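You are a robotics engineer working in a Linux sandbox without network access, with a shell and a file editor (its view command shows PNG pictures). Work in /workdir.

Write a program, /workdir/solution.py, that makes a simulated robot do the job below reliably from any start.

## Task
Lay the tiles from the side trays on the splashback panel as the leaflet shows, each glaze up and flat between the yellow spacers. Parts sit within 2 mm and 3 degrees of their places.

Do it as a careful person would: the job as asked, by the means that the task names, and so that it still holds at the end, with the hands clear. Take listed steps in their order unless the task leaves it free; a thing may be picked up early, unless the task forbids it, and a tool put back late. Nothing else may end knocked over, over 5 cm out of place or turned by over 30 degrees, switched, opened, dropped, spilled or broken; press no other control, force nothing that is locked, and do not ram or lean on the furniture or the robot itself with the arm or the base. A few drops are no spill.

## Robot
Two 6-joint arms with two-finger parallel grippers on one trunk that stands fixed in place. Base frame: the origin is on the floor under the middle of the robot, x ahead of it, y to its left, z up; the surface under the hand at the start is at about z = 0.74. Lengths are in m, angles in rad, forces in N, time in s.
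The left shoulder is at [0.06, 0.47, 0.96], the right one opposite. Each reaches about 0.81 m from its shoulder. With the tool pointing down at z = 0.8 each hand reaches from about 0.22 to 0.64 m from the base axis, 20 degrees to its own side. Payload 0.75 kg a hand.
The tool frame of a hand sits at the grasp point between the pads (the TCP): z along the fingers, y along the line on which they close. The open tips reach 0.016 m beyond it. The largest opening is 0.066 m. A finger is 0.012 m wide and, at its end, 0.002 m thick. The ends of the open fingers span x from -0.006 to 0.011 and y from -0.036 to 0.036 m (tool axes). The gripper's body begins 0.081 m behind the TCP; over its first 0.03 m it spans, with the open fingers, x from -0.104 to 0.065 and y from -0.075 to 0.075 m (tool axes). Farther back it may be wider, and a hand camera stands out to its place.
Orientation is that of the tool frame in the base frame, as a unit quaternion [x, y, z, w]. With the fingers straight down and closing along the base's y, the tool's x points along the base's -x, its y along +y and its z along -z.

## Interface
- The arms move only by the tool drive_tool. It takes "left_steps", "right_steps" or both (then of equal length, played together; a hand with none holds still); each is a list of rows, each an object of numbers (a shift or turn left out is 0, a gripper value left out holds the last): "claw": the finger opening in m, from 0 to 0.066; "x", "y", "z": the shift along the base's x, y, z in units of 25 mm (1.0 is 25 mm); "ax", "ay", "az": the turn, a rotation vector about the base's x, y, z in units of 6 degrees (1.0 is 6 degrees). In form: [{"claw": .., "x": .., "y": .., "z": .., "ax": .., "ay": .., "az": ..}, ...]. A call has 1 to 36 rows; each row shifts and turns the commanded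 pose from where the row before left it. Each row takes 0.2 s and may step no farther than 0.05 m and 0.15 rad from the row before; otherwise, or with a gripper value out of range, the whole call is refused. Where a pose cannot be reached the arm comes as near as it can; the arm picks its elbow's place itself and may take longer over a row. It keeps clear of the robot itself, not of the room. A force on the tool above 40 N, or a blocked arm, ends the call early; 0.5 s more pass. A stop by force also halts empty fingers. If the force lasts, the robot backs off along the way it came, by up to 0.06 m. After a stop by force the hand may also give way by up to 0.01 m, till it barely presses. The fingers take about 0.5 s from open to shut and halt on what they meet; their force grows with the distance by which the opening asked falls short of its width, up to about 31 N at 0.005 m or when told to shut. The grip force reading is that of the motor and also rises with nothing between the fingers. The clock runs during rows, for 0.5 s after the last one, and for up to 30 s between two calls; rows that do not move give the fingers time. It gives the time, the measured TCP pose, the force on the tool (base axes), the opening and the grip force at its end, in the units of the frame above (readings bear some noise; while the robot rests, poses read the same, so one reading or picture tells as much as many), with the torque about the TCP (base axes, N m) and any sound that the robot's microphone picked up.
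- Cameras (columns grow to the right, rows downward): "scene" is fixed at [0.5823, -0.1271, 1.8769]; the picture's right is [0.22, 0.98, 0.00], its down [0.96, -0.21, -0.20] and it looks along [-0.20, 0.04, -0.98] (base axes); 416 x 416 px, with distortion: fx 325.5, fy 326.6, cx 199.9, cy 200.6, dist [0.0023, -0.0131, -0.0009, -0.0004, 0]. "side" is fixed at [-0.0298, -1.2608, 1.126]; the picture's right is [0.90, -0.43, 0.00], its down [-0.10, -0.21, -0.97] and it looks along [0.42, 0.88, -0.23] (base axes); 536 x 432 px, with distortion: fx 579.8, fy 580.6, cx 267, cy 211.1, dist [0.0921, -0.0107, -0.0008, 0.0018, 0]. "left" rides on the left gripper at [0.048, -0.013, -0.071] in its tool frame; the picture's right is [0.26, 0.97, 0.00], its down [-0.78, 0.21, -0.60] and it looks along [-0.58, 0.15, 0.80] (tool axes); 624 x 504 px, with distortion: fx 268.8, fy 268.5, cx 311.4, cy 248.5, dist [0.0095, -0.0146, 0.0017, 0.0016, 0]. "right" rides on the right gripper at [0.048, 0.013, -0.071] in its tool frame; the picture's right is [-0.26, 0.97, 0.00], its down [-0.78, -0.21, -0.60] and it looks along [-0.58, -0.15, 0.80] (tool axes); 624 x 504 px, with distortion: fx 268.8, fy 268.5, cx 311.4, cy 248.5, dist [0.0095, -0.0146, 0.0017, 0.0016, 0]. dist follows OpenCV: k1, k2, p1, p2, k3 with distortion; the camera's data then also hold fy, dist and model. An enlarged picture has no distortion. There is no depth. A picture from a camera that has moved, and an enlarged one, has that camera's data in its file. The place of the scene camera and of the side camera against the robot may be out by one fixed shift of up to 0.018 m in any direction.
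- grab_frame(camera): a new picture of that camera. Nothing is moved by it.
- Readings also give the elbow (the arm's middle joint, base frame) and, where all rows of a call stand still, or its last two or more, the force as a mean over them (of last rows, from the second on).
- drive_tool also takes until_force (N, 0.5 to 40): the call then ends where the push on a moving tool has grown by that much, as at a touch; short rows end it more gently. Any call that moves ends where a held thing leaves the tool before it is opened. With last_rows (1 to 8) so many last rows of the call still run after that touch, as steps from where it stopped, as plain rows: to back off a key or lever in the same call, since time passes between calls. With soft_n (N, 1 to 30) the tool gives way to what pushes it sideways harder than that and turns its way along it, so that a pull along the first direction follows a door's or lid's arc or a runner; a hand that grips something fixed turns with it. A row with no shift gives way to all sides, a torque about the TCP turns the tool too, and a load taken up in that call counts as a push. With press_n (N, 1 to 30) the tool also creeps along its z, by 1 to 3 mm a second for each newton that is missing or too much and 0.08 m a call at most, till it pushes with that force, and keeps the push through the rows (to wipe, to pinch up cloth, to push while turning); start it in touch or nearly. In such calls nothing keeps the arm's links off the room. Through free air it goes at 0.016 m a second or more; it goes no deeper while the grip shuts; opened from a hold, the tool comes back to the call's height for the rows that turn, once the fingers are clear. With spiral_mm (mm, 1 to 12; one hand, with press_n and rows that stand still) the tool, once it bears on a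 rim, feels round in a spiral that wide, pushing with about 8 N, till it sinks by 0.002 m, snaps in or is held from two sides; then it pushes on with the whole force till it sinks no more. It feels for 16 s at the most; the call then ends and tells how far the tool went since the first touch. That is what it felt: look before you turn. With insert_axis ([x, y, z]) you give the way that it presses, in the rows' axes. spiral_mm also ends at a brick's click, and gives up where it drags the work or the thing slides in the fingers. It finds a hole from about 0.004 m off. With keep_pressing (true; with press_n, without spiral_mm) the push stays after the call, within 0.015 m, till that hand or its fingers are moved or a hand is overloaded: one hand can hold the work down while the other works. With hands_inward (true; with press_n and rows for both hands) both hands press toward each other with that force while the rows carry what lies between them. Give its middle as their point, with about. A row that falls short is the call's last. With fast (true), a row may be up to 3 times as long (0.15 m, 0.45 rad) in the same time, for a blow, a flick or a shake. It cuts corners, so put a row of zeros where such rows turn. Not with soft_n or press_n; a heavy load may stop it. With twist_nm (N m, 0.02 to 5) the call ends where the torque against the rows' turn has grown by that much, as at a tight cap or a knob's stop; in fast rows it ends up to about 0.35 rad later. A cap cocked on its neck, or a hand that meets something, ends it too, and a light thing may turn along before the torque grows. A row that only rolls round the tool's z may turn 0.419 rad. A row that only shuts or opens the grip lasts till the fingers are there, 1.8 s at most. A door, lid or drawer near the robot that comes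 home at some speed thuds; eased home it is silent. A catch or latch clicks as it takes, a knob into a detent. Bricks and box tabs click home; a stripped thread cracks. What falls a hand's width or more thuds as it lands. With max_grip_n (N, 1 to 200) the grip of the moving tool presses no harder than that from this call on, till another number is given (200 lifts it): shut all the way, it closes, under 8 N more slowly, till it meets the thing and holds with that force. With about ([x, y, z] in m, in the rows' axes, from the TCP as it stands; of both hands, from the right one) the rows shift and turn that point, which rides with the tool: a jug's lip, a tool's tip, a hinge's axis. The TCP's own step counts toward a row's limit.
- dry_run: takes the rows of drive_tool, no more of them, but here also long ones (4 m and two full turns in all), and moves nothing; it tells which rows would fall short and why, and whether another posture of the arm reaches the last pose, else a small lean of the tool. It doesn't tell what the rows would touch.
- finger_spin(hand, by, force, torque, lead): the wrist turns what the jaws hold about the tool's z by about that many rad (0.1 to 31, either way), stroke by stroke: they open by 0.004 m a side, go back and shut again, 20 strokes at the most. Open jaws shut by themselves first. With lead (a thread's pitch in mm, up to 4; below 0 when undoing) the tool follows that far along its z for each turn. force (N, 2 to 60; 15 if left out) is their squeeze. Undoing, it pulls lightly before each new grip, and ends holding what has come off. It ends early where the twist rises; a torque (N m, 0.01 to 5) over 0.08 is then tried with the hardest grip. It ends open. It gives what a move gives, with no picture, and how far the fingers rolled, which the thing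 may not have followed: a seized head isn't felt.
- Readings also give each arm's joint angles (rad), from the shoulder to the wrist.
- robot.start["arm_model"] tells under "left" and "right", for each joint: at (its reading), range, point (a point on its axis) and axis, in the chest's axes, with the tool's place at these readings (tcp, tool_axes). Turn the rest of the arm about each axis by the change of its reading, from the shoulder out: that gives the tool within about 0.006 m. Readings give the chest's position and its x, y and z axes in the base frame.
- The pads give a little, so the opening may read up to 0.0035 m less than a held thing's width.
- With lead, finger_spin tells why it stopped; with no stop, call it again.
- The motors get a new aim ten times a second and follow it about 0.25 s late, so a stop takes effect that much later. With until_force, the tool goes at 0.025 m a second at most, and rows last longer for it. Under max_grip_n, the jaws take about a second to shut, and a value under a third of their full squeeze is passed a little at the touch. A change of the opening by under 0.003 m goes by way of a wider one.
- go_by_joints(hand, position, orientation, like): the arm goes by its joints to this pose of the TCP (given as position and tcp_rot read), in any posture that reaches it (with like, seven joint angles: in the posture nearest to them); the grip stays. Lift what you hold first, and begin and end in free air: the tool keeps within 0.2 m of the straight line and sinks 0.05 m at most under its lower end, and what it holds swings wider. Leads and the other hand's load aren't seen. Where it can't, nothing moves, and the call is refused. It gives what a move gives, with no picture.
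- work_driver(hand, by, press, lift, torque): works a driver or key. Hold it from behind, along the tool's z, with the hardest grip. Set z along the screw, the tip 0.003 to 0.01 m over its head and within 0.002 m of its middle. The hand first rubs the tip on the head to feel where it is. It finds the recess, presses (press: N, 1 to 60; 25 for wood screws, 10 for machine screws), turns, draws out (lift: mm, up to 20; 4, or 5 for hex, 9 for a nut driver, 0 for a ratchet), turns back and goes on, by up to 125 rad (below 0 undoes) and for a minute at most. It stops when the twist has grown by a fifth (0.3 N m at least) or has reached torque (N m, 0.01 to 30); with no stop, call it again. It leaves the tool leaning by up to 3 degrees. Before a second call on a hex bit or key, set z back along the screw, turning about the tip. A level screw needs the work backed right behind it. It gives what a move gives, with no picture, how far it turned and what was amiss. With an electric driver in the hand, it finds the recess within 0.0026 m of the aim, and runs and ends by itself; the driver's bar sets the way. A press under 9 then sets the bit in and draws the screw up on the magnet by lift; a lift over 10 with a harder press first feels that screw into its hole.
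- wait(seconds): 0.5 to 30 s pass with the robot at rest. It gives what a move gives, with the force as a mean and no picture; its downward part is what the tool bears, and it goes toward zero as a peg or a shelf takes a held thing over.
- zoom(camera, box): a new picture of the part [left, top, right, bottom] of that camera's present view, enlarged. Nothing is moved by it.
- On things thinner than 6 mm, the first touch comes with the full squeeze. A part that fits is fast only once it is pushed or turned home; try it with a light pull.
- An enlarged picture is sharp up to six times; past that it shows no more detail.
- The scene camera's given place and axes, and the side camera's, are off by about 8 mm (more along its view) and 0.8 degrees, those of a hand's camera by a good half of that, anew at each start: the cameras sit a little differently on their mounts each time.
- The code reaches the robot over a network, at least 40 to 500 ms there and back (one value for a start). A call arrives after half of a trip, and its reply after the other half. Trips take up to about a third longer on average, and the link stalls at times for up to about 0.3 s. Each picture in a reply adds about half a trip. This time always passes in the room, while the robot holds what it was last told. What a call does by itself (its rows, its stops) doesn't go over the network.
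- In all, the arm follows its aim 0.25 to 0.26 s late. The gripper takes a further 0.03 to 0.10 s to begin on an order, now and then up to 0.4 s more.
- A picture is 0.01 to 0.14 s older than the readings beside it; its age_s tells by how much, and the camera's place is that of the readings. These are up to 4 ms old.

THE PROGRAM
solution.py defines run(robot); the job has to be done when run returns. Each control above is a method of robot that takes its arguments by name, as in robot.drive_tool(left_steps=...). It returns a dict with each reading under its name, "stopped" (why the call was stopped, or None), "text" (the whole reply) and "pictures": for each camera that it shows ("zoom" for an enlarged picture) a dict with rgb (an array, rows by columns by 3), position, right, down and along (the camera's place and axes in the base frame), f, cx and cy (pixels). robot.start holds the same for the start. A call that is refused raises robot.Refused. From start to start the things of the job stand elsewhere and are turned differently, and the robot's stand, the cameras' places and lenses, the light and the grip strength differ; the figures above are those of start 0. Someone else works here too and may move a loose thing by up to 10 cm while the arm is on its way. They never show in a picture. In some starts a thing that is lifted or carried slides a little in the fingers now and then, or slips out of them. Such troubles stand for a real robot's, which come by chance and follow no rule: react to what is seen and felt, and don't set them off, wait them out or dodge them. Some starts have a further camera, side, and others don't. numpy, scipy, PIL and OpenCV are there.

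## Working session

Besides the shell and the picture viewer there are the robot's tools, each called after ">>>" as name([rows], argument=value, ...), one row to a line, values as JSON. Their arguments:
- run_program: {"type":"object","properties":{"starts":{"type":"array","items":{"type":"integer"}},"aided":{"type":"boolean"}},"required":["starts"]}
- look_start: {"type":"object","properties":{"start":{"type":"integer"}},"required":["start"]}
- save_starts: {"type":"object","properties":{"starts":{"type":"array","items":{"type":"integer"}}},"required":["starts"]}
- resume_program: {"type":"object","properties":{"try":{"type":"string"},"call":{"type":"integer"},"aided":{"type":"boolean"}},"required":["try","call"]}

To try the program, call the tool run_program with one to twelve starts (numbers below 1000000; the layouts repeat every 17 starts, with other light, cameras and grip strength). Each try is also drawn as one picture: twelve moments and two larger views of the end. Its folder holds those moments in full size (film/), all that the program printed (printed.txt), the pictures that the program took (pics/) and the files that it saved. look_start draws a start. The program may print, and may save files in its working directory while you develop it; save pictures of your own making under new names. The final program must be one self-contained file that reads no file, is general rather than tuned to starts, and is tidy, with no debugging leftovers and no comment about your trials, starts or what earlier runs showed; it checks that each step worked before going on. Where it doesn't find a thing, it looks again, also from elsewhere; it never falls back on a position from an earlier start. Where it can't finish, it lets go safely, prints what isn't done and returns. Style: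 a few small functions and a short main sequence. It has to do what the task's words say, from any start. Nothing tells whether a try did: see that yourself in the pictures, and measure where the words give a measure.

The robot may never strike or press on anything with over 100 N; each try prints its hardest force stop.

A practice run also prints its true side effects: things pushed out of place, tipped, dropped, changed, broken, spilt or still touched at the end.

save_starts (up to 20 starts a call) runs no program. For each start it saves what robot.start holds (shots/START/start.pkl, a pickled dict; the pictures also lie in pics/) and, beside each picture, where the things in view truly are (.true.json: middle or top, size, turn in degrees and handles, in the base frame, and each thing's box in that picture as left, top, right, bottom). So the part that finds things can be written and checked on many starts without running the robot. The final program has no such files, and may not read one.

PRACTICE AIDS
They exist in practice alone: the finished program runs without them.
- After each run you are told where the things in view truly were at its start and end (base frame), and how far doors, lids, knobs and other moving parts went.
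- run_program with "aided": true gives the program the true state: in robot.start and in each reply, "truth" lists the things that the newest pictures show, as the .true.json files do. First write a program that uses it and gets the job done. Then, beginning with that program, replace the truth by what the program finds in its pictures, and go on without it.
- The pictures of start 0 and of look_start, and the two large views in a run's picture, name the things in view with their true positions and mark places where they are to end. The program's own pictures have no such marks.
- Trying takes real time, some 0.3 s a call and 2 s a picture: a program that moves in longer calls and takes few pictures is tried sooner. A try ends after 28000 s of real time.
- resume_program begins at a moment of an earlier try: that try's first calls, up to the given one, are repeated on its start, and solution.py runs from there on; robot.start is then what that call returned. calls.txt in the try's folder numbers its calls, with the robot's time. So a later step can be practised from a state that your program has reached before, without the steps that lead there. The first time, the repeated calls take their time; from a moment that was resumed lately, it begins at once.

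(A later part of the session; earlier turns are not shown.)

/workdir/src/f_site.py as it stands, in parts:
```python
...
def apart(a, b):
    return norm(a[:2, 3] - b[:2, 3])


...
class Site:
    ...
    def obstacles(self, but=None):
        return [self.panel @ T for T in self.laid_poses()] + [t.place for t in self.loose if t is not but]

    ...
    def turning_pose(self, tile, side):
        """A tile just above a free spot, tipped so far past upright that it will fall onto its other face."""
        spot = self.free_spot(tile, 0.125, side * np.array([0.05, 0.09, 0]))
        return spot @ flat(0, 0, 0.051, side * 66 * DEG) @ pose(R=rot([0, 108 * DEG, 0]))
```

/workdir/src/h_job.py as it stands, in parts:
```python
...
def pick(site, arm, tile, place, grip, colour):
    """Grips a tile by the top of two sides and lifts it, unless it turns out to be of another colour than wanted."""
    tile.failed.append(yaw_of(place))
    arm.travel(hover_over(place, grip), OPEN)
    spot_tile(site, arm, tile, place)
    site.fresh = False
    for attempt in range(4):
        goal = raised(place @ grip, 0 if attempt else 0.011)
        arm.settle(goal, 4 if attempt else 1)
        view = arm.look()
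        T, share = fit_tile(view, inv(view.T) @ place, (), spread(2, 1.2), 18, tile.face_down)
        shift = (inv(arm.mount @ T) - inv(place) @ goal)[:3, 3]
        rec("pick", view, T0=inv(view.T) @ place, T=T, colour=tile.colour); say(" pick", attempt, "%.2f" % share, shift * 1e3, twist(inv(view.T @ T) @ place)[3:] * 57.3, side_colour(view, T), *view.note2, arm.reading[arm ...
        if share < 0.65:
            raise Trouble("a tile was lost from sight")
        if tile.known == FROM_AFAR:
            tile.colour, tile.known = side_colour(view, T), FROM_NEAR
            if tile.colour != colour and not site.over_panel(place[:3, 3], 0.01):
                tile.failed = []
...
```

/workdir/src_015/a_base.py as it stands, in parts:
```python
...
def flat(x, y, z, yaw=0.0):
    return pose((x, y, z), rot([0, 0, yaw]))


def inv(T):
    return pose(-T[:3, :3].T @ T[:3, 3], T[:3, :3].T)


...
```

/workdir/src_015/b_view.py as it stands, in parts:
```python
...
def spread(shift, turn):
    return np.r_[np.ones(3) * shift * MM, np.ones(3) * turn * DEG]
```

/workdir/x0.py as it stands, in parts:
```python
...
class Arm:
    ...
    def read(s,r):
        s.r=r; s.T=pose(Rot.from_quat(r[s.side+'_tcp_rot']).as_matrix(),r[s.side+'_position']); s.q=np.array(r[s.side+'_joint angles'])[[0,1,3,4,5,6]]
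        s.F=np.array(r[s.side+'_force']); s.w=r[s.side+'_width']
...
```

View /workdir/v/a.png

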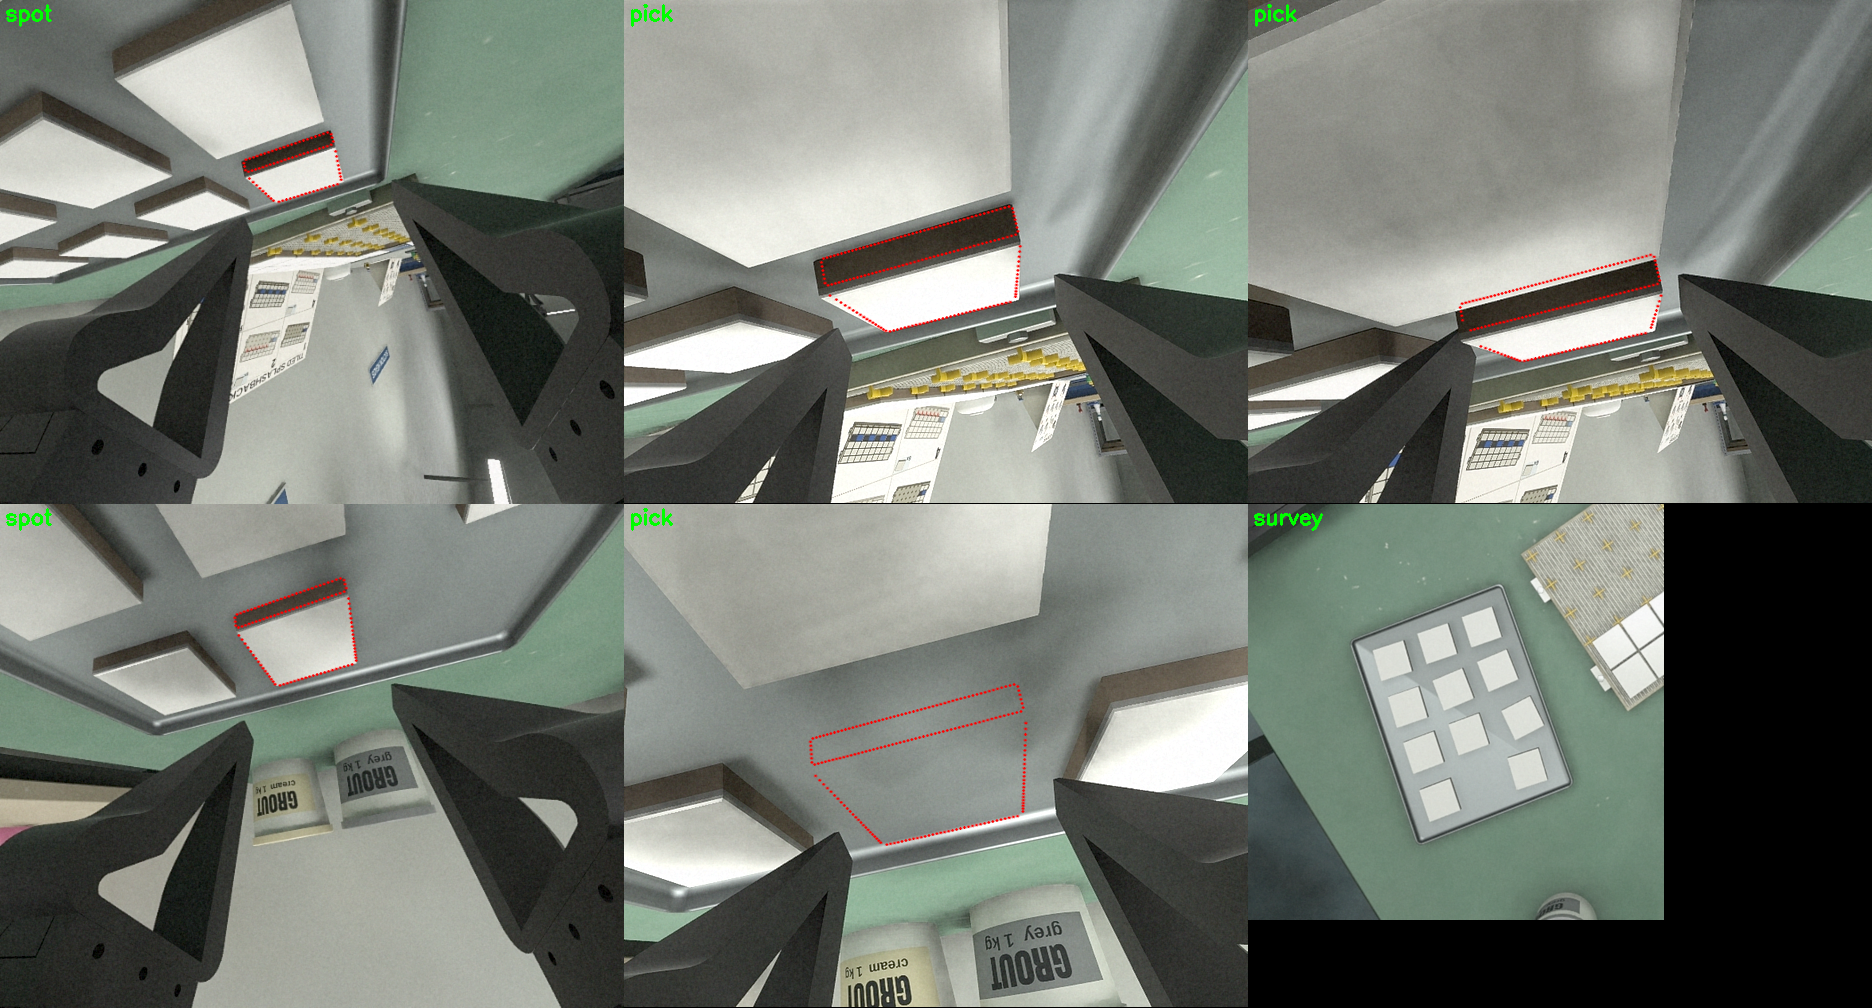

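```bash
cd /workdir && cat > ed.py <<'E'
def edit(p,*pairs):
    s=open(p).read()
    for a,b in pairs:
        assert s.count(a)==1,(p,a,s.count(a))
        s=s.replace(a,b)
    open(p,'w').write(s)
E
python3 - <<'E'
from ed import edit
edit('src/f_site.py',('flat(0, 0, 0.051,','flat(0, 0, 0.055,'))
edit('src/h_job.py',
('''    site.fresh = False
''','''    site.fresh = False
    neighbours = [inv(place) @ T for T in site.obstacles(tile) if 0.04 < apart(T, place) < 0.1]
'''),
('inv(view.T) @ place, (), spread(2, 1.2), 18,','inv(view.T) @ place, neighbours, spread(2, 1.2), 18,'))
E
cat > final.sh <<'E'
#!/bin/bash
cd /workdir; cat src/[a-y]_*.py | grep -v '#DBG$' > ${1:-solution.py}; python3 -m py_compile ${1:-solution.py}
E
chmod +x final.sh; ./final.sh /tmp/f.py; awk 'length>120{print FILENAME":"FNR": "length": "$0}' /tmp/f.py; python3 -m pyflakes /tmp/f.py; wc -l /tmp/f.py
```

```text
/tmp/f.py:250: 123:             marks.append((X, edges[1], view.px(T, X) + offset[:, None] * edges[1], strength ** 2 / 4, np.full(len(X), -1)))
/tmp/f.py:266: 124:     shares = [found.mean() for found, least in ((spacers[number >= 0], 20), (joints[number < 0], 60)) if len(found) > least]
/tmp/f.py:579: 125:         bend = np.arccos(np.clip((x * x + y * y + z * z - UPPER_ARM ** 2 - FOREARM ** 2) / (2 * UPPER_ARM * FOREARM), -1, 1))
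/tmp/f.py:669: 122:         """Comes down to the goal so that each joint takes up its slack from the same side each time; returns the miss."""
/tmp/f.py:794: 124:         for x, y, radius in ((0.52, -0.03, 0.27), (0.5, -0.06, 0.21), (0.52, 0, 0.36), (0.5, 0.1, 0.25), (0.5, -0.2, 0.25)):
/tmp/f.py:891: 124:                 for lean in (0, 8, 14, 18, 22, 26, 30, 34, 38, 42, 45, 48) for back in (0, 7, 13, -13)), key=lambda g: g[0])
/tmp/f.py:927: 122:     X = apply(place, [[[x + dx * MM, side * (HALF + d * MM), THICK - GRIP_DEPTH] for dx in (-9, 0, 9) for side in (-1, 1)]
/tmp/f.py:954: 121:             total = cost + strain(arm, place @ grip) + 0.4 * abs(yaw_of(place)) + 1.5 * crowding(site, tile, place, grip)
/tmp/f.py:999: 123:     """Finds the spacers and joints around a point of the panel and corrects the arm by them; returns the panel as seen."""
/tmp/f.py:1013: 123:     """A tile's colour from the rim of its glaze on the near side, where no lamp is mirrored; bare if it lies face down."""
/tmp/f.py:1015: 127:     glaze, body = (np.median(sample(view.rgb, view.px(T, np.c_[0 * y - HALF, y, 0 * y + z])), 0) for z in (8.1 * MM, 4.5 * MM))
/tmp/f.py:1032: 129:         view.T = site.panel @ inv(sight_panel(site, arm, view, (inv(site.panel) @ place)[:3, 3], [inv(site.panel) @ view.T @ T]))
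1278 /tmp/f.py
python3.13: No module named pyflakes
```

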